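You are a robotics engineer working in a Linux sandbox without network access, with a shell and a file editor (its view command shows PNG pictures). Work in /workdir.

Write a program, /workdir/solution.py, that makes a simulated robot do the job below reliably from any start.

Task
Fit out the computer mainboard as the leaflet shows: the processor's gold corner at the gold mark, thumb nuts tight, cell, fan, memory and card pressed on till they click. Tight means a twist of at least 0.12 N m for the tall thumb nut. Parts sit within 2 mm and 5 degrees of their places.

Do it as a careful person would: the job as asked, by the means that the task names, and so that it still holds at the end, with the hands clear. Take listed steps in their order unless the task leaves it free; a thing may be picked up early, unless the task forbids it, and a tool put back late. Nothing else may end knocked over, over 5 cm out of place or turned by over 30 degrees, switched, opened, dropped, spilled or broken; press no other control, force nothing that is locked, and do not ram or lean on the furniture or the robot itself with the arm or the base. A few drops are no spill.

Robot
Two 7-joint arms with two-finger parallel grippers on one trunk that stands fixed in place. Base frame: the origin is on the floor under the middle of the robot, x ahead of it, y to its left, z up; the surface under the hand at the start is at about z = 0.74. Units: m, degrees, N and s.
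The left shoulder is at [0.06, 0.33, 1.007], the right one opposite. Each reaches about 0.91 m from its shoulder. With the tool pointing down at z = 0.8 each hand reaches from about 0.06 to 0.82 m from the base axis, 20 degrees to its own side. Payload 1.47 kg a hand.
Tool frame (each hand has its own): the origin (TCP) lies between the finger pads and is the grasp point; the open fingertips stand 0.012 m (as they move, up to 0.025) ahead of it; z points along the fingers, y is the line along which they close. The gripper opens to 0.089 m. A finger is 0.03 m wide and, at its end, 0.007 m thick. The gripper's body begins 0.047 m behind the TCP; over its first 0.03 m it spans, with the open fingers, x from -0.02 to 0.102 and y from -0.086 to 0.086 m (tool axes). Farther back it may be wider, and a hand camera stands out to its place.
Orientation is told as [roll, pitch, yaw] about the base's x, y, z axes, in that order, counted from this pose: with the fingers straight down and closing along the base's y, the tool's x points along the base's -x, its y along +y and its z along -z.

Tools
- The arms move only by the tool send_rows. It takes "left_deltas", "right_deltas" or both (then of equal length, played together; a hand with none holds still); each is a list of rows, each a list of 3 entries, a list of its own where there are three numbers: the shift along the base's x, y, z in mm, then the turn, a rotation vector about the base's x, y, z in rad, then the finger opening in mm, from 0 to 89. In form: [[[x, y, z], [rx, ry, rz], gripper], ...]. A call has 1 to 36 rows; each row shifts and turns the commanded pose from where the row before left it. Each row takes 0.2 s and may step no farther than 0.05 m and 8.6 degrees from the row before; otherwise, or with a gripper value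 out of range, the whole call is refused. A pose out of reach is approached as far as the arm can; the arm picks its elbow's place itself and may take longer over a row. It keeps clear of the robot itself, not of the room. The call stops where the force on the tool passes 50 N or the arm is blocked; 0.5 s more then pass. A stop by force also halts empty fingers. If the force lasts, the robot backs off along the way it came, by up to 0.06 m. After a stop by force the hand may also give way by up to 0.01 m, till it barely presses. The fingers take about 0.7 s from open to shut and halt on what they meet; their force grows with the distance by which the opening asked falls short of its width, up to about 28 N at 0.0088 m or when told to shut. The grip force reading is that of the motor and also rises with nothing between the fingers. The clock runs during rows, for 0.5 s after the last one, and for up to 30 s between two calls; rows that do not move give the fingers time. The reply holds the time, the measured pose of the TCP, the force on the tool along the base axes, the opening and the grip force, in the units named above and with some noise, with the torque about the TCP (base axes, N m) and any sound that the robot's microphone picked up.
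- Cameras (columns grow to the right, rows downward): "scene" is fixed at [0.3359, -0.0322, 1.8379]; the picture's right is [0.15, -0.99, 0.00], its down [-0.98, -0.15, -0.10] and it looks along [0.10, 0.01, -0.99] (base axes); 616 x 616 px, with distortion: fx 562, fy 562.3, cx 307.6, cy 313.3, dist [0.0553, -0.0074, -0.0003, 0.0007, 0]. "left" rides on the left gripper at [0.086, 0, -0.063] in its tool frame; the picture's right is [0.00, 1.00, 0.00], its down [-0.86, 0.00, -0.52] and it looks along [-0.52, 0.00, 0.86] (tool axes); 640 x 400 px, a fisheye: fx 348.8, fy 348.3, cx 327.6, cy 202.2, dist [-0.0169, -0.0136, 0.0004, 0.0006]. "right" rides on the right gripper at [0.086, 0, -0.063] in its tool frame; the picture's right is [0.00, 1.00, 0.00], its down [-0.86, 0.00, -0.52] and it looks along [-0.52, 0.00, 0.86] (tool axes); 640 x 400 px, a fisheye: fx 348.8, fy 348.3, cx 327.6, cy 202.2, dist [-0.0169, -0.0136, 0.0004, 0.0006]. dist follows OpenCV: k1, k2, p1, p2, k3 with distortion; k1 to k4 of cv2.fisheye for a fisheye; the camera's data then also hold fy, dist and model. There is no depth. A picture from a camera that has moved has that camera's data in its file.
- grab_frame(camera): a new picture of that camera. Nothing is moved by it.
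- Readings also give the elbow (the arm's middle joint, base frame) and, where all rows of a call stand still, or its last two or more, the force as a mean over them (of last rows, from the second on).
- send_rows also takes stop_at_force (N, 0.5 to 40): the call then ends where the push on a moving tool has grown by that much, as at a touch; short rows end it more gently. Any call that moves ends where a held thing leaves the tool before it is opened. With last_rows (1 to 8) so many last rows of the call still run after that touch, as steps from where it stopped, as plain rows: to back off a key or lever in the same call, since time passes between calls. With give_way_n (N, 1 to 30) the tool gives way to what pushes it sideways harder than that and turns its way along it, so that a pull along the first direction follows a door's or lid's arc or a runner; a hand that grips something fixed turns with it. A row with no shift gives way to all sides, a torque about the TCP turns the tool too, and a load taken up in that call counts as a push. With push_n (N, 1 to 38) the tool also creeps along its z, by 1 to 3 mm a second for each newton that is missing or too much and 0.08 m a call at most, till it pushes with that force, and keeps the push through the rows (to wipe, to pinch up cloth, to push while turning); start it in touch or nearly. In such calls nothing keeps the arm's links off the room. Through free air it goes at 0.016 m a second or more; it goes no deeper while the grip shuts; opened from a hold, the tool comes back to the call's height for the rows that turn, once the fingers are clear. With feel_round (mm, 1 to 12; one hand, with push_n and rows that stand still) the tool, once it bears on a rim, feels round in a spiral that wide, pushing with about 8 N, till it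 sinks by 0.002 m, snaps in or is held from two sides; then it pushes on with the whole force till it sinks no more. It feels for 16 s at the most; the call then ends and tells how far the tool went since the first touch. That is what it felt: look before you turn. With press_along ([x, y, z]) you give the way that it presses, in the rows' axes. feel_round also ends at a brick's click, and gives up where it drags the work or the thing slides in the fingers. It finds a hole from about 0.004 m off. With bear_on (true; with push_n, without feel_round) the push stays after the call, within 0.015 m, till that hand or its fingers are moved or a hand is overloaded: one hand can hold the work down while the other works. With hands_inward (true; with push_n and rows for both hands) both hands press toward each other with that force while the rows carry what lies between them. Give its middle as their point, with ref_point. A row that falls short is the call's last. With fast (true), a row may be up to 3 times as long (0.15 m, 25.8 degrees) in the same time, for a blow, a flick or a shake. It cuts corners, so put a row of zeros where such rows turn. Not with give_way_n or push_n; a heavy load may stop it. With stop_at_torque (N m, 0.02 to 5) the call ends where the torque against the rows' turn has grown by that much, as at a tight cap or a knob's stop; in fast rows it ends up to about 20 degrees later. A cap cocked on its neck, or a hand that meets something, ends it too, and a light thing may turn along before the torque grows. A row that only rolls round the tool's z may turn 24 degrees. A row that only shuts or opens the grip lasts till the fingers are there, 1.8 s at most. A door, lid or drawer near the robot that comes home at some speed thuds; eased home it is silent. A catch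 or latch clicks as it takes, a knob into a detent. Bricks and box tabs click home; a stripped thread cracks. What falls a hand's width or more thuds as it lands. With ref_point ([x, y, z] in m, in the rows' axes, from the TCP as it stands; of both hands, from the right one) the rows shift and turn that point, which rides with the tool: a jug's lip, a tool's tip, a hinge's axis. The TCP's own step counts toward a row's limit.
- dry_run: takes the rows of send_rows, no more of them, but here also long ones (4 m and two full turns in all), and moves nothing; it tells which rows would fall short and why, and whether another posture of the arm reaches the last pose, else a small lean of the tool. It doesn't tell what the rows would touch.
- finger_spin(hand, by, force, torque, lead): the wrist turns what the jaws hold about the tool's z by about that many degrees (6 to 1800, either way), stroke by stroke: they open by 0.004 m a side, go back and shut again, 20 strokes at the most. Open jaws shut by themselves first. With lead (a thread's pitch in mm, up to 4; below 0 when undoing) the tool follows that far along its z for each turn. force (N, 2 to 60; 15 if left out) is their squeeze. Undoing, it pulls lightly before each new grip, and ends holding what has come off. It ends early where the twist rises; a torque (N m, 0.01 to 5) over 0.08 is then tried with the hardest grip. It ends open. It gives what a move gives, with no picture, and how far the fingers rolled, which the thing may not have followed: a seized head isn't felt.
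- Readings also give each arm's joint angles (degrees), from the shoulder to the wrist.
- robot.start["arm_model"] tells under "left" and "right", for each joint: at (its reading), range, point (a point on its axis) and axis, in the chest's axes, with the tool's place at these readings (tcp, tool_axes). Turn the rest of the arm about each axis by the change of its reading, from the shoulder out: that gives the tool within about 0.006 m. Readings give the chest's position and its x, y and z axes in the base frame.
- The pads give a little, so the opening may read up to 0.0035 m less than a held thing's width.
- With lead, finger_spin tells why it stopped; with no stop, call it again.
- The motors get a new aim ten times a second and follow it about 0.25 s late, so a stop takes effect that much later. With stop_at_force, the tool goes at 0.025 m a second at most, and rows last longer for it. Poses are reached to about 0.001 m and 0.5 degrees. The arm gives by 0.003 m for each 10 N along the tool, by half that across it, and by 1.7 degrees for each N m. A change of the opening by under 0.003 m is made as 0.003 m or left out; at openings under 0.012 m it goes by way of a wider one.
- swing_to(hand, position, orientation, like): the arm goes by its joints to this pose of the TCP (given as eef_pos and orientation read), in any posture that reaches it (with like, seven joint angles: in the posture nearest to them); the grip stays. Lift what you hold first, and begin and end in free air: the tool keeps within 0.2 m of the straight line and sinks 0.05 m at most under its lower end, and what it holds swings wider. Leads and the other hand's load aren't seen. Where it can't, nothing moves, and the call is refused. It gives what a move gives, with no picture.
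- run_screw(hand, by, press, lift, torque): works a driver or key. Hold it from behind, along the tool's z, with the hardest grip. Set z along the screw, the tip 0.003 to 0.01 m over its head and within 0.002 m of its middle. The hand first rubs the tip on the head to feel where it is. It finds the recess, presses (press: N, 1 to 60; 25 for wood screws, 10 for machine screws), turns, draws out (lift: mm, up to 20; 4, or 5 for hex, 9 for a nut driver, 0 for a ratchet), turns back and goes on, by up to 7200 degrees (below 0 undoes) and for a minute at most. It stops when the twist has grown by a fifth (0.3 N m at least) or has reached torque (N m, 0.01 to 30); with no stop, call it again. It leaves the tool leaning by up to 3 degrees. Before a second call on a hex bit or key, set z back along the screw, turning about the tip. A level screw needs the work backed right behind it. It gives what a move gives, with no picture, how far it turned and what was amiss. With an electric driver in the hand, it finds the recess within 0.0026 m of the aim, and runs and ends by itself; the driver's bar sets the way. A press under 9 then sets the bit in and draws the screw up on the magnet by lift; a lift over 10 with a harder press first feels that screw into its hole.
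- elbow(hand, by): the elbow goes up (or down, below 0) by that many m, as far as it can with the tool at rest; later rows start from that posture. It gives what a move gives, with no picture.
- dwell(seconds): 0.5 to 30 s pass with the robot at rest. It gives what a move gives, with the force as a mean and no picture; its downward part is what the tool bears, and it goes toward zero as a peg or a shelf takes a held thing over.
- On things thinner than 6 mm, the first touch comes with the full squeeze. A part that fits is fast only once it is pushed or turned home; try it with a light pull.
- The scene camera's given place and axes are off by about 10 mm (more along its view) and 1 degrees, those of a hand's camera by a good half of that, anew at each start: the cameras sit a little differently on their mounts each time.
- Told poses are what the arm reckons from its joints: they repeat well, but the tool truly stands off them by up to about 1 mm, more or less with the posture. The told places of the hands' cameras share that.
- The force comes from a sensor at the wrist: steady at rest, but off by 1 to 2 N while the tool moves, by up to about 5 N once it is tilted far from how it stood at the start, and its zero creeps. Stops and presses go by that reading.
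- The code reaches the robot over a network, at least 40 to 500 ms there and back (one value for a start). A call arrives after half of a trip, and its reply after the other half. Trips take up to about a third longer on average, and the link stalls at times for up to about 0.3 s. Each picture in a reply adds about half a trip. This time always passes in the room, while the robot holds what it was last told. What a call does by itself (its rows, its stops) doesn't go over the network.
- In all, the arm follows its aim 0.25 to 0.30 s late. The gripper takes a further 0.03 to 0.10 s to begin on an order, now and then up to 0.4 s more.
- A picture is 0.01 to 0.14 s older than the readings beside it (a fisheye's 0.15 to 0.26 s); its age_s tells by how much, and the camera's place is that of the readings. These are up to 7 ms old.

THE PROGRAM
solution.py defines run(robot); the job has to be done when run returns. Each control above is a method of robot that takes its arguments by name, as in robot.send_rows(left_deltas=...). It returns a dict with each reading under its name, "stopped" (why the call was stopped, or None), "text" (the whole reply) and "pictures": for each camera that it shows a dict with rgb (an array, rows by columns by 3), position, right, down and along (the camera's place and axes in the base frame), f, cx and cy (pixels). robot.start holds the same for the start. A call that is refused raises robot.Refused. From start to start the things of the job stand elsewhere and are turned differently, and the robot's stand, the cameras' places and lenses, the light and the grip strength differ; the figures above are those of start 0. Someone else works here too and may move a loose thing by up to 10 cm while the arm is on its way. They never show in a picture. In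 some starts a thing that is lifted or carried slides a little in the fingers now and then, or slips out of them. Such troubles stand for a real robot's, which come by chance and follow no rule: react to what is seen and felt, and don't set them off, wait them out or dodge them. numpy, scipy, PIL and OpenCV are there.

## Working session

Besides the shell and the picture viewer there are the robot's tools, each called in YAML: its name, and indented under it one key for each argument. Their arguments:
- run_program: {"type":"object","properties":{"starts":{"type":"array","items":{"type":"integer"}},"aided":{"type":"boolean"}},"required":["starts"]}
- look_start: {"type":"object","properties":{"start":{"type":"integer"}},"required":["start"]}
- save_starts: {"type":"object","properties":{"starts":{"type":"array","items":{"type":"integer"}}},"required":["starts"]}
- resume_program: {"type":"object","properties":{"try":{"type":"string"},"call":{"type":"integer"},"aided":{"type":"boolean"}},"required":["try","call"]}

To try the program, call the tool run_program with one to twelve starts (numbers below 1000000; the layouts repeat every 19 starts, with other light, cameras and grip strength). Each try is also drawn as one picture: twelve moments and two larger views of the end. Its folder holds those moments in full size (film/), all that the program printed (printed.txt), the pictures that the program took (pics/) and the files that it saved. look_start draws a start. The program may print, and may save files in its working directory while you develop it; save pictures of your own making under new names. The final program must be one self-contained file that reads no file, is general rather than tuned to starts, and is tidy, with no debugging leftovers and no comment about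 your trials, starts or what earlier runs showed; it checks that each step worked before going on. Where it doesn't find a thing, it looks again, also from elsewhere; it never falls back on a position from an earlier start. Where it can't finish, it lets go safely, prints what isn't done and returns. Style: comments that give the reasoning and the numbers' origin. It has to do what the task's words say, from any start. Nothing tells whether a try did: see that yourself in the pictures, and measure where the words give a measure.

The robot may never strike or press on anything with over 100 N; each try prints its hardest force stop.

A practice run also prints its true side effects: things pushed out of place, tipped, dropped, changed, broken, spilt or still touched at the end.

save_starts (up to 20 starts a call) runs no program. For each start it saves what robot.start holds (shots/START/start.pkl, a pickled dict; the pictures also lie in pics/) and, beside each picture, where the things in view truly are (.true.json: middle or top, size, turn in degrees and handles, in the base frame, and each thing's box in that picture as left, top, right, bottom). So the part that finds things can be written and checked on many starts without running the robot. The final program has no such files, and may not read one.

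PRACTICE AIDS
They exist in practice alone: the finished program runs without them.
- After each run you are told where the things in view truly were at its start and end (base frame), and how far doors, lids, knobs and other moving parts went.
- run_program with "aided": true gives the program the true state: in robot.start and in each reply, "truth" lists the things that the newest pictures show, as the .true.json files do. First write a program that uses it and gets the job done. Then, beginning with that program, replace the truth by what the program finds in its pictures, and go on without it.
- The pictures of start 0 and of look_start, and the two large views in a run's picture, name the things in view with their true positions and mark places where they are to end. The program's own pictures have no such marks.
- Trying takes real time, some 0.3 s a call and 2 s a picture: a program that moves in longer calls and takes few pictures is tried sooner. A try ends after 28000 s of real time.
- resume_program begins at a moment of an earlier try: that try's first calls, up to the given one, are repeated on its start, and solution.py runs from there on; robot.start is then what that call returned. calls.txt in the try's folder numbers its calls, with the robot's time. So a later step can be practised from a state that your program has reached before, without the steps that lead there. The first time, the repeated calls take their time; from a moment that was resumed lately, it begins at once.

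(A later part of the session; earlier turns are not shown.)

```bash
cd /workdir; python3 sm.py 28; grep -l leant runs/028*/log.txt; for s in 192 193; do echo == $s; grep -E "^@ (PLAN|DROP|note|examine|setback|DONE|IN PLACE|lowered|hold|CRASH)" runs/028_start$s/log.txt | awk '/PLAN/{f=1} f' | cut -c3-150; done
```

```text
== 028_start192 
  #102 DROP processor at [603.4 199.8 756.1] SLIP#104 SLIP#120 +processor 
  #174 DROP cell at [617.4 287.7 754.5] SLIP#176 oth stage oth +cell 
  #283 DROP spacer at [404.7 -0. 752.5] SLIP#285 +spacer 
  #336 DROP spacer at [385.2 99.6 751.7] SLIP#338 +spacer 
  END left: {'spacer': 2, 'heat sink': 1, 'thumb nut': 4, 'fan': 1, 'memory stick': 2, 'card': 1} calls 372 603 s wall, 70 s cpu 220 MB
== 028_start193 
  #102 DROP processor at [560.8 219.8 755.3] SLIP#104 +processor 
  #158 DROP cell at [567.5 293.1 755.4] SLIP#160 stage +cell 
  #258 DROP spacer at [345.1 39.6 752.6] SLIP#260 +spacer 
  #310 DROP spacer at [384.8 139.9 752.5] SLIP#312 +spacer 
  END left: {'spacer': 2, 'heat sink': 1, 'thumb nut': 4, 'fan': 1, 'memory stick': 2, 'card': 1} calls 346 601 s wall, 62 s cpu 215 MB
== 028_start197 
  #102 DROP processor at [612.1 191.8 756. ] SLIP#104 +processor 
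  #158 DROP cell at [605.6 298.8 755. ] SLIP#160 gone +cell 
  #240 DROP spacer at [385.3 40.1 752.3] SLIP#242 +spacer 
  #293 DROP spacer at [365.5 -60.1 752.3] SLIP#295 noway +spacer 
  END left: {'spacer': 2, 'heat sink': 1, 'thumb nut': 4, 'fan': 1, 'memory stick': 2, 'card': 1} calls 334 588 s wall, 68 s cpu 204 MB
== 028_start202 
  #102 DROP processor at [527.1 244.9 755.2] SLIP#104 +processor 
  #159 DROP cell at [546.9 331.5 755.3] SLIP#161 stage oth nohold +cell 
  #283 DROP spacer at [365.1 0.3 752.3] SLIP#285 +spacer 
  #340 DROP spacer at [385.1 120.3 752.6] SLIP#342 +spacer 
  END left: {'spacer': 2, 'heat sink': 1, 'thumb nut': 4, 'fan': 1, 'memory stick': 2, 'card': 1} calls 376 653 s wall, 69 s cpu 221 MB
== 192
PLAN processor [610.  205.7 753.4] left g16(F w30 c1.3)   cost 5.2 to [-18.   32.    3.1] 0s 12:33:45
examine processor [610.  205.4 751.1] yaw -90.1 tilt 0.1 share 0.83 ev 185 rest 0 TRUE-mid [-0.  -0.4 -0.3] tilt 0 yaw -90.0 moved [ 0.  -0.3 -0.1] 
hold True 30.0 of 30.2 [ 1.1  0.  -0.5]
DROP processor at [603.4 199.8 756.1]
setback the processor has slipped out of the fingers
note True processor [602.3 200.2 751.7] yaw -89.7 tilt 0.0 share 0.87 ev 200 rest 1 TRUE-mid [-0.3 -0.2 -0.9] tilt 0 yaw -90.0
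PLAN processor [602.3 200.2 753.9] left g16(F w30 c1.3)   cost 5.9 to [-18.   32.    3.1] 0s 12:34:09
examine processor [602.4 200.1 751.6] yaw -89.8 tilt 0.0 share 0.85 ev 382 rest 1 TRUE-mid [-0.4 -0.1 -0.8] tilt 0 yaw -90.0 moved [ 0.  -0.1 -0.2] 
hold True 30.0 of 30.2 [-0.1  0.  -0.8]
setback the processor has slipped out of the fingers
note True processor [601.  200.  750.4] yaw -90.4 tilt 0.0 share 0.85 ev 193 rest 1 TRUE-mid [ 0.  -0.   0.4] tilt 0 yaw -90.0
PLAN processor [601.  200.  752.6] left g16(F w30 c1.3)   cost 7.2 to [-18.   32.    3.1] 0s 12:34:27
examine processor [601.  200.5 751.1] yaw -90.5 tilt 0.0 share 0.76 ev 315 rest 1 TRUE-mid [ 0.  -0.5 -0.3] tilt 0 yaw -90.0 moved [-0.   0.4  0.7] 
hold True 30.0 of 30.2 [ 0.  0. -1.]
lowered False [-17.9  32.3   3.2] yaw -0.4 tilt 0.4
IN PLACE processor True [ 0.8 -0.2 -0.4 -0.1 -0.5  0.9] 107/183  TRUE-mid [ 2.1 -0.8  1. ] tilt 4 yaw -95.0
DONE processor
PLAN cell [610.  290.6 752.5] left g0(F w20 c0.0)   cost 11.3 to [-58.  -42.    2.2] 1s 12:35:18
examine cell [610.1 290.4 751.1] yaw -0.0 tilt 0.0 share 1.00 ev 32 rest 0 TRUE-mid [-0.1 -0.4  0.3] tilt 0 yaw -90.0 moved [ 0.1 -0.2  0.2] 0s
hold True 19.9 of 20.0 [-0.1  0.  -1.2]
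DROP cell at [617.4 287.7 754.5]
setback the cell has slipped out of the fingers
note True cell [620. 286. 749.] yaw 162.1 tilt 42.6 share 0.69 ev 17 rest 3 TRUE-mid [-1.  -0.2  0.9] tilt 37 yaw -88.0
PLAN cell [619.  286.2 750.1] left g42(S w20 c0.0)  STAGE cost 30.0 to [  58.4 -299.4  -10.4] 3s 12:35:46
examine cell [617.3 286.3 749.8] yaw -27.6 tilt 37.3 share 0.97 ev 62 rest 3 TRUE-mid [-0.3 -0.1 -0.1] tilt 37 yaw -88.0 moved [-0.7 -0.1  0.9] 1s
setback the cell lies otherwise than it seemed
PLAN cell [618.3 286.1 751.1] left g12(S w20 c5.3)  STAGE cost 34.2 to [  57.7 -299.8  -10.4] 2s 12:35:55
examine cell [617.3 286.2 749.8] yaw -2.0 tilt 37.2 share 0.97 ev 92 rest 3 TRUE-mid [-0.3 -0.1 -0. ] tilt 37 yaw -88.0 moved [-0.  -0.  -0.1] 1s
hold True 19.6 of 20.0 [-0.4  0.  -1.9]
note True cell [377.3   1.4 743.2] yaw -0.0 tilt 180.0 share 1.00 ev 32 rest 2 TRUE-mid [-0.3 -0.4  0.4] tilt 0 yaw -64.0
PLAN cell [377.3   1.4 741.6] right g18(O w20 c0.0) > g16(S w20 c6.7) STAGE cost 16.7 to [  57.6 -298.7  -13.8] 1s 12:36:34
examine cell [377.2   1.3 739.9] yaw -0.1 tilt 0.0 share 0.97 ev 62 rest 1 TRUE-mid [-0.2 -0.3  0.5] tilt 0 yaw -64.0 moved [-0.1 -0.  -0.1] 1s
setback the cell lies otherwise than it seemed
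PLAN cell [377.2   1.3 741.5] left g0(F w20 c0.0)   cost 15.0 to [-58.  -42.    2.2] 2s 12:36:43
examine cell [377.2   1.2 739.9] yaw 0.3 tilt 0.0 share 0.85 ev 75 rest 1 TRUE-mid [-0.2 -0.2  0.5] tilt 0 yaw -64.0 moved [-0.  -0.1 -0. ] 1s
hold True 19.9 of 20.0 [ 0.2  0.  -0.4]
lowered False [-58.2 -41.9   3.1] yaw 0.2 tilt 0.2
DONE cell
PLAN spacer [512.5 179.4 746. ] left g0(F w12 c0.0)   cost 0.3 to [19.5 -5.5  4. ] 1s 12:37:52
examine spacer [512.6 179.3 739.9] yaw -0.4 tilt 0.0 share 0.91 ev 64 rest 0 TRUE-mid [-0.6 -0.3  0.1] tilt 0 yaw 74.0 moved [ 0.1 -0.1 -0.1] 0s
hold True 11.6 of 12.0 [-0.5  0.  -1.1]
DROP spacer at [404.7  -0.  752.5]
setback the spacer has slipped out of the fingers
note True spacer [403.2  -2.6 740.1] yaw 0.8 tilt 0.0 share 0.91 ev 65 rest 1 TRUE-mid [-0.2 -0.4 -0.1] tilt 0 yaw 17.0
PLAN spacer [537.2 297.9 746. ] left g0(F w12 c0.0)   cost 0.3 to [19.5 -5.5  4. ] 1s 12:38:25
examine spacer [537.3 298.  740.1] yaw 0.3 tilt 0.0 share 0.93 ev 67 rest 0 TRUE-mid [-0.3 -0.  -0.1] tilt 0 yaw 118.0 moved [0.1 0.1 0.1] 0s
hold True 11.6 of 12.0 [0.4 0.  0.1]
lowered False [19.4 -5.9  2.4] yaw 0.1 tilt 0.0
IN PLACE spacer True [-0.4 -0.2  0.   0.  -0.1 -0. ] 40/56  TRUE-mid [-0.3 -0.6  0.7] tilt 0 yaw 14.0
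DONE spacer
PLAN spacer [707.1 180.7 750. ] left g0(F w12 c0.0)   cost 2.5 to [-55.5  -5.5   4. ] 1s 12:39:06
examine spacer [707.2 181.1 743.8] yaw -0.6 tilt 0.0 share 0.88 ev 62 rest 0 TRUE-mid [-0.2 -1.1  0.2] tilt 0 yaw -42.0 moved [ 0.1  0.4 -0.2] 0s
hold True 11.6 of 12.0 [-0.6  0.   0.2]
DROP spacer at [385.2  99.6 751.7]
setback the spacer has slipped out of the fingers
note True spacer [366.9 107.3 746. ] yaw -153.8 tilt 90.0 share 0.76 ev 34 rest 2 TRUE-mid [ 0.8 -0.2  0. ] tilt 90 yaw 119.0
PLAN spacer [495.9  40.6 746. ] left g0(F w12 c0.0)   cost 2.5 to [-55.5  -5.5   4. ] 1s 12:39:42
examine spacer [496.1  40.6 740.2] yaw 0.6 tilt 0.0 share 0.92 ev 66 rest 0 TRUE-mid [-0.1 -0.6 -0.2] tilt 0 yaw -16.0 moved [ 0.2 -0.   0.2] 0s
hold True 11.6 of 12.0 [ 0.3  0.  -0.5]
lowered False [-55.6  -5.7   2.4] yaw -0.0 tilt 0.2
IN PLACE spacer True [-0.1 -0.3  0.   0.  -0.  -0. ] 40/56  TRUE-mid [-0.7 -0.1 -0. ] tilt 0 yaw -30.0
DONE spacer
== 193
PLAN processor [560.  205.3 753.6] left g0(F w30 c0.0)   cost 3.3 to [-18.   32.    3.1] 0s 12:33:46
examine processor [560.2 205.4 750.9] yaw -89.8 tilt 0.2 share 0.84 ev 189 rest 0 TRUE-mid [-0.2 -0.4 -0.1] tilt 0 yaw -90.0 moved [ 0.2  0.1 -0.5] 
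hold True 30.0 of 30.2 [ 0.1  0.  -0.4]
DROP processor at [560.8 219.8 755.3]
setback the processor has slipped out of the fingers
note True processor [560.5 219.4 751.6] yaw -89.1 tilt 20.0 share 0.86 ev 194 rest 1 TRUE-mid [ 0.5 -0.1 -0.7] tilt 20 yaw -89.0
PLAN processor [560.5 220.1 753.7] left g0(F w30 c0.0)   cost 3.1 to [-18.   32.    3.1] 0s 12:34:11
examine processor [560.6 219.4 751.6] yaw -89.2 tilt 20.7 share 0.84 ev 374 rest 1 TRUE-mid [ 0.4 -0.1 -0.7] tilt 20 yaw -89.0 moved [0.1 0.  0. ] 1
hold True 30.0 of 30.2 [ 0.9  0.  -1.4]
lowered True [-17.6  32.2   5.4] yaw 0.0 tilt 0.1
IN PLACE processor True [-0.   0.4  0.2  0.1 -0.   0.1] 138/183  TRUE-mid [-0.1  1.   0.3] tilt 0 yaw -92.0
DONE processor
PLAN cell [559.9 290.3 752.6] left g0(F w20 c0.0)   cost 11.5 to [-58.  -42.    2.2] 1s 12:35:00
examine cell [560.  290.2 751.1] yaw -0.0 tilt 0.0 share 1.00 ev 32 rest 0 TRUE-mid [-0.  -0.2  0.3] tilt 0 yaw -90.0 moved [ 0.2 -0.1  0.1] 0s
hold True 20.0 of 20.0 [ 0.1  0.  -2. ]
DROP cell at [567.5 293.1 755.4]
setback the cell has slipped out of the fingers
note True cell [567.9 293.8 750.3] yaw 0.2 tilt 34.2 share 1.00 ev 32 rest 3 TRUE-mid [ 0.2  0.2 -0.6] tilt 34 yaw -90.0
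PLAN cell [568.8 293.8 751.6] left g24(S w20 c0.0)  STAGE cost 29.8 to [  20.7 -296.9  -10.1] 3s 12:35:34
examine cell [568.1 293.8 749.6] yaw 0.1 tilt 34.1 share 1.00 ev 64 rest 3 TRUE-mid [0.  0.2 0.1] tilt 34 yaw -90.0 moved [ 0.2 -0.  -0.7] 1s
hold True 20.0 of 20.0 [ 0.1  0.  -0.1]
note True cell [336.8  -0.1 740. ] yaw -0.0 tilt 0.0 share 0.89 ev 27 rest 1 TRUE-mid [0.2 0.1 0.4] tilt 0 yaw -90.0
PLAN cell [336.8  -0.1 741.6] left g0(F w20 c0.0)   cost 15.3 to [-58.  -42.    2.2] 2s 12:36:14
examine cell [336.7  -0.1 740.1] yaw -0.3 tilt 0.0 share 0.82 ev 47 rest 1 TRUE-mid [0.3 0.1 0.3] tilt 0 yaw -90.0 moved [-0.1  0.   0. ] 1s
hold True 20.0 of 20.0 [-0.6  0.  -0.6]
lowered False [-58.  -42.1   2.8] yaw -0.0 tilt 0.2
DONE cell
PLAN spacer [437.3  90.9 746.1] left g0(F w12 c0.0)   cost 0.3 to [19.5 -5.5  4. ] 1s 12:37:27
examine spacer [437.2  90.9 740. ] yaw -0.2 tilt 0.0 share 0.91 ev 65 rest 0 TRUE-mid [-0.2  0.1 -0. ] tilt 0 yaw -61.0 moved [-0.1 -0.  -0.1] 0s
hold True 11.1 of 12.0 [0.8 0.  0.2]
DROP spacer at [345.1  39.6 752.6]
setback the spacer has slipped out of the fingers
note True spacer [336.1  33.4 747.2] yaw -92.7 tilt 98.7 share 0.62 ev 23 rest 2 TRUE-mid [ 0.6  1.6 -0.3] tilt 90 yaw -94.0
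PLAN spacer [449.5 347.1 746. ] left g0(F w12 c0.0)   cost 0.3 to [19.5 -5.5  4. ] 1s 12:38:07
examine spacer [449.6 347.1 740.2] yaw 1.2 tilt 0.0 share 0.92 ev 66 rest 0 TRUE-mid [-0.6 -0.1 -0.2] tilt 0 yaw -154.0 moved [ 0.1 -0.   0.1] 0s
hold True 11.1 of 12.0 [ 0.7  0.  -0.9]
lowered False [19.7 -5.2  3.4] yaw 0.1 tilt 0.1
IN PLACE spacer True [ 0.3 -0.4 -0.   0.   0.  -0. ] 41/56  TRUE-mid [ 1.1 -0.1 -0.3] tilt 0 yaw -162.0
DONE spacer
PLAN spacer [552.5 388.9 746. ] left g0(F w12 c0.0)   cost 2.5 to [-55.5  -5.5   4. ] 1s 12:38:52
examine spacer [552.6 388.7 740. ] yaw -0.2 tilt 0.0 share 0.91 ev 65 rest 0 TRUE-mid [-0.6  0.3 -0. ] tilt 0 yaw -154.0 moved [ 0.1 -0.2 -0. ] 0s
hold True 11.1 of 12.0 [ 0.3  0.  -0.7]
DROP spacer at [384.8 139.9 752.5]
setback the spacer has slipped out of the fingers
note True spacer [378.3 140.9 746. ] yaw 2.8 tilt 90.0 share 0.85 ev 25 rest 2 TRUE-mid [-0.3 -0.8  0. ] tilt 90 yaw -92.0
PLAN spacer [629.1 452.5 746. ] left g0(F w12 c0.0)   cost 2.5 to [-55.5  -5.5   4. ] 1s 12:39:35
examine spacer [629.3 452.3 740.2] yaw 0.3 tilt 0.0 share 0.88 ev 62 rest 0 TRUE-mid [-0.3 -0.3 -0.2] tilt 0 yaw -28.0 moved [ 0.1 -0.2  0.3] 0s
hold True 11.5 of 12.0 [-0.2  0.   0.6]
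lowered False [-55.5  -5.8   2.3] yaw 0.2 tilt 0.1
IN PLACE spacer True [-0.3  0.   0.1 -0.  -0.1 -0. ] 42/56  TRUE-mid [-0.1  0.1 -0.3] tilt 0 yaw 158.0
DONE spacer
```

```bash
cd /workdir; awk '/@ PLAN proc/{n++} /@ DONE proc/{n=0} n>=2' runs/028_start192/log.txt | sed -e 's/send_ //; s/ rows / /; s/, /,/g; s/([0-9.]*s)$//; s/ t=[0-9]*//; s/ q \[[^]]*\]//; s/ 0deg//; s/  */ /g' | cut -c1-230; grep -h "IN PLACE processor" runs/02[2-8]*/log.txt | cut -c12-
```

```text
@ PLAN processor [602.3 200.2 753.9] left g16(F w30 c1.3) cost 5.9 to [-18. 32. 3.1] 0s 12:34:09
@ pick_up
#111 L swing -> [598.3,154.9,850.3] [0.2,8.2,-179.7] F [-0.1,-0.1,0.1] T [0.01,-0.03,0.02] o19.9 0.1 
#112 L 3 [-0. 0. -0.] g34.2 -> [598.2,155.0,850.1] [0.2,8.2,-179.7] F [-0.1,0.0,0.3] T [-0.01,-0.02,0.0] o34.0 0.1 
#113 pic left
#114 L 5 [ 9.5 45.1 -24.3] g34.2 -> [607.3,200.2,825.3] [0.1,8.1,-179.7] F [-0.2,0.0,0.1] T [0.0,-0.04,0.01] o34.0 0.2 
#115 pic left
@ examine processor [602.4 200.1 751.6] yaw -89.8 tilt 0.0 share 0.85 ev 382 rest 1 TRUE-mid [-0.4 -0.1 -0.8] tilt 0 yaw -90.0 moved [ 0. -0.1 -0.2] 1s
#116 L 3 [ 0.1 -0.1 -10.1] g34.2 -> [607.4,200.1,814.9] [-0.2,7.9,-179.7] F [0.0,0.1,0.1] T [-0.01,0.01,0.01] o34.0 0.0 
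#117 L 11 [ 0. 0. -26.7] g34.2 {'stop_at_force': 5} -> [607.5,200.0,788.0] [0.1,8.1,-179.7] F [-0.2,-0.1,0.2] T [0.01,-0.03,0.01] o34.0 0.0 
#118 L 18 [-0.1 0.1 -9.3] g34.2 {'stop_at_force': 3} -> [607.5,200.0,778.8] [-0.3,7.8,179.8] F [-0.3,0.1,0.5] T [0.02,-0.02,0.01] o34.0 0.1 
#119 L 3 [0 0 0] g20.2 -> [607.6,200.0,779.4] [-0.2,7.8,179.8] F [0.0,-0.2,1.8] T [0.0,-0.01,0.02] o30.0 21.9 
@ hold True 30.0 of 30.2 [-0.1 0. -0.8]
#120 L 7 [ 0. 0. 20.] g20.2 {'stop_at_force': 10} -> [607.1,200.2,797.6] [-0.3,7.8,179.8] F [-0.5,0.1,-0.1] T [0.0,-0.06,0.0] o20.3 0.0 ['stopped in row 5 (left hand): the held thing left the tool'] 
@ setback the processor has slipped out of the fingers
@ PRINT the processor has slipped out of the fingers; trying again
@ seek processor [601.9 200.3 772. ]
#121 L swing -> [540.3,250.5,882.2] [0.1,31.0,-179.9] F [-0.8,-0.4,0.3] T [0.05,-0.09,0.03] o20.3 0.0 
#122 L 3 [-0. 0. 0.] g20.0 -> [540.5,250.1,882.0] [0.1,31.0,-179.9] F [-0.4,-0.3,0.3] T [0.04,-0.03,0.04] o20.3 0.1 
#123 pic left
#124 L swing -> [540.5,151.8,882.0] [-0.1,30.8,-179.8] F [-0.5,-0.1,0.4] T [0.02,-0.04,0.02] o20.3 0.0 
#125 L 3 [-0. 0.1 0. ] g20.0 -> [540.2,149.8,881.7] [-0.1,30.8,-179.9] F [-0.5,-0.2,0.3] T [0.02,-0.05,0.02] o20.3 0.0 
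#126 pic left
@ note True processor [601. 200. 750.4] yaw -90.4 tilt 0.0 share 0.85 ev 193 rest 1 TRUE-mid [ 0. -0. 0.4] tilt 0 yaw -90.0
@ PLAN processor [601. 200. 752.6] left g16(F w30 c1.3) cost 7.2 to [-18. 32. 3.1] 0s 12:34:27
@ pick_up
#127 L swing -> [595.6,154.9,848.3] [0.1,7.9,179.7] F [0.0,0.3,-0.3] T [-0.06,-0.02,-0.01] o20.3 0.1 
#128 L 3 [-0. 0. -0.] g34.2 -> [595.7,155.1,848.6] [0.1,7.9,179.7] F [0.1,-0.1,0.0] T [0.0,0.01,0.0] o34.4 0.1 
#129 pic left
#130 L 5 [ 10.1 44.9 -24.3] g34.2 -> [606.0,199.8,824.1] [0.1,7.9,179.7] F [0.2,-0.1,0.1] T [0.0,0.03,0.0] o34.4 0.0 
#131 pic left
@ examine processor [601. 200.5 751.1] yaw -90.5 tilt 0.0 share 0.76 ev 315 rest 1 TRUE-mid [ 0. -0.5 -0.3] tilt 0 yaw -90.0 moved [-0. 0.4 0.7] 1s
#132 L 3 [-0. 0.6 -9.4] g34.2 -> [605.8,200.6,814.6] [0.1,7.9,179.7] F [-0.1,0.0,0.0] T [0.0,-0.02,0.0] o34.4 0.1 
#133 L 11 [ 0.2 -0.2 -26.9] g34.2 {'stop_at_force': 5} -> [606.2,200.6,787.8] [-0.2,8.3,179.2] F [-0.1,-0.1,0.1] T [0.02,-0.02,0.01] o34.4 0.0 
#134 L 19 [-0.2 -0.2 -9.6] g34.2 {'stop_at_force': 3} -> [606.0,200.7,778.1] [0.1,7.9,179.7] F [-0.4,-0.3,2.4] T [0.04,0.02,0.02] o34.8 0.5 
#135 L 3 [0 0 0] g20.2 -> [606.1,200.7,778.7] [-0.1,7.9,179.7] F [-0.6,0.0,3.7] T [0.08,0.04,0.01] o30.0 24.2 
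@ hold True 30.0 of 30.2 [ 0. 0. -1.]
#136 L 7 [ 0. 0. 20.] g20.2 {'stop_at_force': 10} -> [605.6,200.7,797.0] [0.1,7.9,179.7] F [0.1,0.0,-0.5] T [0.0,0.0,0.0] o30.0 24.1 
#137 L 3 [ 0. 0. 25.] g20.2 -> [605.9,200.3,823.1] [0.1,8.0,179.7] F [0.1,0.1,-0.5] T [-0.01,0.01,0.0] o30.0 23.7 
@ insert
#138 L 3 [-0. 0.1 14. ] g20.2 -> [605.8,201.1,836.8] [0.1,7.9,179.7] F [0.1,0.0,-0.4] T [0.0,0.0,0.0] o30.0 24.3 
#139 L swing -> [722.0,39.1,837.0] [0.2,8.1,174.0] F [0.1,0.1,-0.4] T [-0.01,0.01,0.0] o30.0 23.9 
#140 L 3 [ -0. 0. -20.] g20.2 -> [722.0,39.0,817.0] [0.2,8.1,174.0] F [0.1,0.1,-0.1] T [-0.02,0.01,0.0] o30.0 23.7 
#141 pic left
@ board [683.2 25.3 756.7] yaw -96.1 tilt 0.0 0.87 of 202 [-0.3 0.1 0.3 -0. 0. 0. ]
@ load1 [ 0.2 -0. 0.1] [-0. 0.7 0. ] 36/83 foot [-17.6 32.4 32.5] yaw 0.0 tilt 1.0 TRUE-mid [-0.2 -0.4 0.6] tilt 8 yaw -96.0
#142 L 3 [ -0.2 0.1 -12.6] 1deg g20.2 -> [722.0,39.5,804.4] [0.1,7.3,174.0] F [0.2,0.0,-0.3] T [-0.01,0.02,-0.01] o30.0 24.7 
#143 L 3 [ 0.1 -0.3 -4.9] g20.2 -> [722.2,39.4,799.6] [0.1,7.3,174.0] F [0.0,-0.1,-0.2] T [0.01,-0.01,0.01] o30.0 23.8 
#144 pic left
@ board [683.5 25.3 756.7] yaw -96.1 tilt 0.0 0.84 of 187 [ 0.3 0.1 0.3 -0. -0. 0. ]
@ load1 [-2.2 0. -0.1] [-0. 4.1 -0. ] 43/82 foot [-18. 30.2 14.4] yaw 0.1 tilt 4.2 TRUE-mid [ 0.8 -0.1 1.7] tilt 7 yaw -96.0
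#145 L 3 [ 3.9 -0.4 -4. ] 4deg g20.2 -> [726.3,38.7,795.4] [-0.2,3.0,174.0] F [0.2,0.0,-0.3] T [-0.01,0.01,0.01] o30.0 24.3 
#146 L 3 [-0.2 0.3 -2.8] g20.2 -> [726.4,38.6,793.2] [-0.2,3.0,174.0] F [0.3,0.0,-0.3] T [0.0,0.04,0.01] o30.0 24.4 
#147 L 12 [-0.3 0.4 -6.5] g20.2 {'stop_at_force': 4} -> [726.5,38.8,787.8] [0.1,2.7,173.5] F [0.0,0.1,2.0] T [0.03,-0.01,0.01] o30.0 24.4 
@ lowered False [-17.9 32.3 3.2] yaw -0.4 tilt 0.4
@ release [-17.9 32.3 3.2] yaw -0.4 tilt 0.4
#148 L 3 [0 0 0] g34.2 -> [726.1,38.9,787.3] [0.0,2.8,173.5] F [0.9,0.7,2.0] T [0.04,0.0,0.0] o34.4 0.3 
#149 L 5 [ 0.6 -0.2 4. ] g34.2 -> [726.8,39.0,790.1] [0.1,2.7,173.5] F [0.2,0.1,-0.1] T [-0.01,0.03,0.01] o34.0 0.1 
#150 L 3 [0 0 0] g46.2 -> [726.9,39.0,790.2] [0.1,2.7,173.5] F [0.2,0.2,-0.1] T [-0.04,0.03,0.0] o46.0 0.0 
#151 L 6 [0.8 0.1 9.9] g46.2 -> [726.9,38.7,801.0] [0.1,2.7,173.5] F [0.3,0.0,-0.1] T [-0.01,0.04,0.01] o46.0 0.0 
#152 L 3 [ 0. 0. 35.] g46.2 -> [726.7,38.5,835.3] [0.1,2.7,173.5] F [0.5,-0.2,-0.1] T [0.02,0.07,0.01] o46.0 0.0 
#153 pic left
@ board [683.2 25.3 756.8] yaw -96.1 tilt 0.0 0.62 of 370 [-0.3 -0. 0.4 -0. 0. -0.1]
@ IN PLACE processor True [ 0.8 -0.2 -0.4 -0.1 -0.5 0.9] 107/183 TRUE-mid [ 2.1 -0.8 1. ] tilt 4 yaw -95.0
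processor True [-0.1  0.2  0.1 -0.   0.2 -0.4] 129/184  TRUE-mid [0.4 0.2 0.1] tilt 0 yaw -88.0
processor True [-0.2  0.4 -0.  -0.2 -0.  -0.1] 139/183  TRUE-mid [0.2 1.1 0.6] tilt 0 yaw -85.0
processor True [0.3 0.3 0.2 0.1 0.  0.1] 140/183  TRUE-mid [0.3 0.9 0.7] tilt 0 yaw -90.0
processor True [ 0.2 -0.1  0.   0.  -0.  -0.2] 138/184  TRUE-mid [-0.5 -0.7  0.3] tilt 0 yaw -93.0
processor True [-0.  -0.1 -0.1 -0.  -0.  -0. ] 144/184  TRUE-mid [-0.2 -0.1 -0.4] tilt 0 yaw -91.0
processor False [ 1.2 -1.6 -0.4  0.  -0.2  0. ] 39/184  TRUE-mid [ 0.3  0.4 45.3] tilt 0 yaw -96.0
processor True [ 0.6  0.  -0.1  0.1 -0.  -0. ] 146/184  TRUE-mid [ 1.1 -1.   0.5] tilt 0 yaw -92.0
processor True [-0.5 -0.2 -0.   0.  -0.1 -0.3] 135/183  TRUE-mid [-0.8 -0.4  0.4] tilt 0 yaw -85.0
processor True [-0.1  0.2 -0.  -0.1 -0.1  0.1] 140/183  TRUE-mid [0.1 0.4 0.1] tilt 0 yaw -86.0
processor True [ 0.2  0.1 -0.   0.1  0.   0.1] 144/184  TRUE-mid [0.3 0.  0.1] tilt 0 yaw -90.0
processor True [-0.1  0.4  0.2  0.   0.1 -0.1] 149/185  TRUE-mid [-0.8 -0.1  0.6] tilt 0 yaw 86.0
processor True [-0.1  0.1 -0.  -0.1 -0.   0.1] 141/184  TRUE-mid [ 0.1 -0.7 -0.1] tilt 0 yaw -90.0
processor True [-0.   0.1  0.2 -0.1  0.1 -0.5] 140/185  TRUE-mid [-0.4 -0.5  0.5] tilt 0 yaw 83.0
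processor True [-0.3  0.2  0.2  0.   0.1 -0.1] 136/183  TRUE-mid [-1.  -0.1  0.2] tilt 0 yaw -85.0
processor True [ 0.1  0.2 -0.1  0.   0.1  0.1] 126/183  TRUE-mid [0.2 0.1 0.7] tilt 0 yaw -91.0
processor True [ 0.1  0.4  0.   0.  -0.   0.3] 143/184  TRUE-mid [-0.4 -0.3  1.2] tilt 0 yaw -96.0
processor True [-0.1  0.2 -0.   0.  -0.   0.2] 138/184  TRUE-mid [0.2 0.6 0.2] tilt 0 yaw -88.0
processor True [ 0.4  0.1 -0.1  0.  -0.1  0.3] 144/184  TRUE-mid [-0.1 -0.6  0. ] tilt 0 yaw -90.0
processor True [-0.4 -0.1 -0.  -0.  -0.  -0.5] 137/184  TRUE-mid [ 0.  -0.4  0. ] tilt 0 yaw -97.0
processor True [ 0.4 -0.  -0.1  0.  -0.1  0.1] 141/183  TRUE-mid [0.3 0.4 0.3] tilt 0 yaw -92.0
processor True [-0.2  0.1  0.1  0.1 -0.  -0.2] 144/184  TRUE-mid [-0.3 -0.   0.4] tilt 0 yaw -94.0
processor True [ 0.3 -0.2 -0.  -0.   0.1  0.3] 135/184  TRUE-mid [-0.2 -0.2  0.1] tilt 0 yaw -96.0
processor True [-0.2  0.4  0.1  0.   0.1  0. ] 132/183  TRUE-mid [ 0.3 -0.   0.9] tilt 0 yaw -90.0
processor True [ 0.5  0.1  0.  -0.1  0.1 -0.3] 150/185  TRUE-mid [-0.  -0.9  0.4] tilt 0 yaw 86.0
processor True [ 0.5 -0.3 -0.1  0.  -0.  -0.1] 144/183  TRUE-mid [ 1.  -0.8  0.3] tilt 0 yaw -91.0
processor True [ 0.2  0.4  0.3 -0.   0.  -0.1] 146/185  TRUE-mid [0.8 0.5 0.2] tilt 0 yaw 84.0
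processor True [-0.  -0.2 -0.  -0.1  0.1 -0.4] 136/184  TRUE-mid [-0.7  0.7  0.2] tilt 0 yaw -85.0
processor True [ 0.5  0.5 -0.1 -0.1 -0.  -0.1] 147/183  TRUE-mid [-0.  -0.1  0.3] tilt 0 yaw -92.0
processor True [ 0.3  0.2  0.   0.1 -0.1  0.3] 142/183  TRUE-mid [ 0.3 -0.8  0.7] tilt 0 yaw -96.0
processor True [ 0.4  0.1 -0.2 -0.1 -0.1 -0.1] 141/184  TRUE-mid [-0.  -0.1  0.3] tilt 0 yaw -87.0
processor True [ 0.6 -0.1 -0.1  0.  -0.   0. ] 146/184  TRUE-mid [ 1.5  0.2 -0.1] tilt 0 yaw -88.0
processor True [ 0.  -0.1 -0.1 -0.1 -0.   0. ] 131/184  TRUE-mid [ 0.2 -0.5  0.4] tilt 0 yaw -94.0
processor True [-0.2 -0.2  0.1 -0.1  0.1 -0. ] 148/185  TRUE-mid [-0.3 -0.8  0.3] tilt 0 yaw 86.0
processor True [-0.4  0.4  0.1  0.1  0.1 -0.1] 151/185  TRUE-mid [-0.4  0.4  0.4] tilt 0 yaw 84.0
processor True [ 0.   0.1 -0.1 -0.1 -0.  -0.2] 138/183  TRUE-mid [-0.  -0.1  0.2] tilt 0 yaw -87.0
processor True [ 0.2 -0.2 -0.1 -0.1 -0.  -0.1] 140/183  TRUE-mid [ 0.  -1.2  0.2] tilt 0 yaw -94.0
processor True [ 0.8 -0.2 -0.4 -0.1 -0.5  0.9] 107/183  TRUE-mid [ 2.1 -0.8  1. ] tilt 4 yaw -95.0
processor True [-0.   0.4  0.2  0.1 -0.   0.1] 138/183  TRUE-mid [-0.1  1.   0.3] tilt 0 yaw -92.0
processor True [ 0.2  0.4  0.  -0.  -0.   0.4] 136/184  TRUE-mid [-0.2 -0.1  0.4] tilt 0 yaw -84.0
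processor True [ 0.  -0.5 -0.2 -0.   0.1  0. ] 140/184  TRUE-mid [0.5 0.8 0.4] tilt 0 yaw -93.0
```

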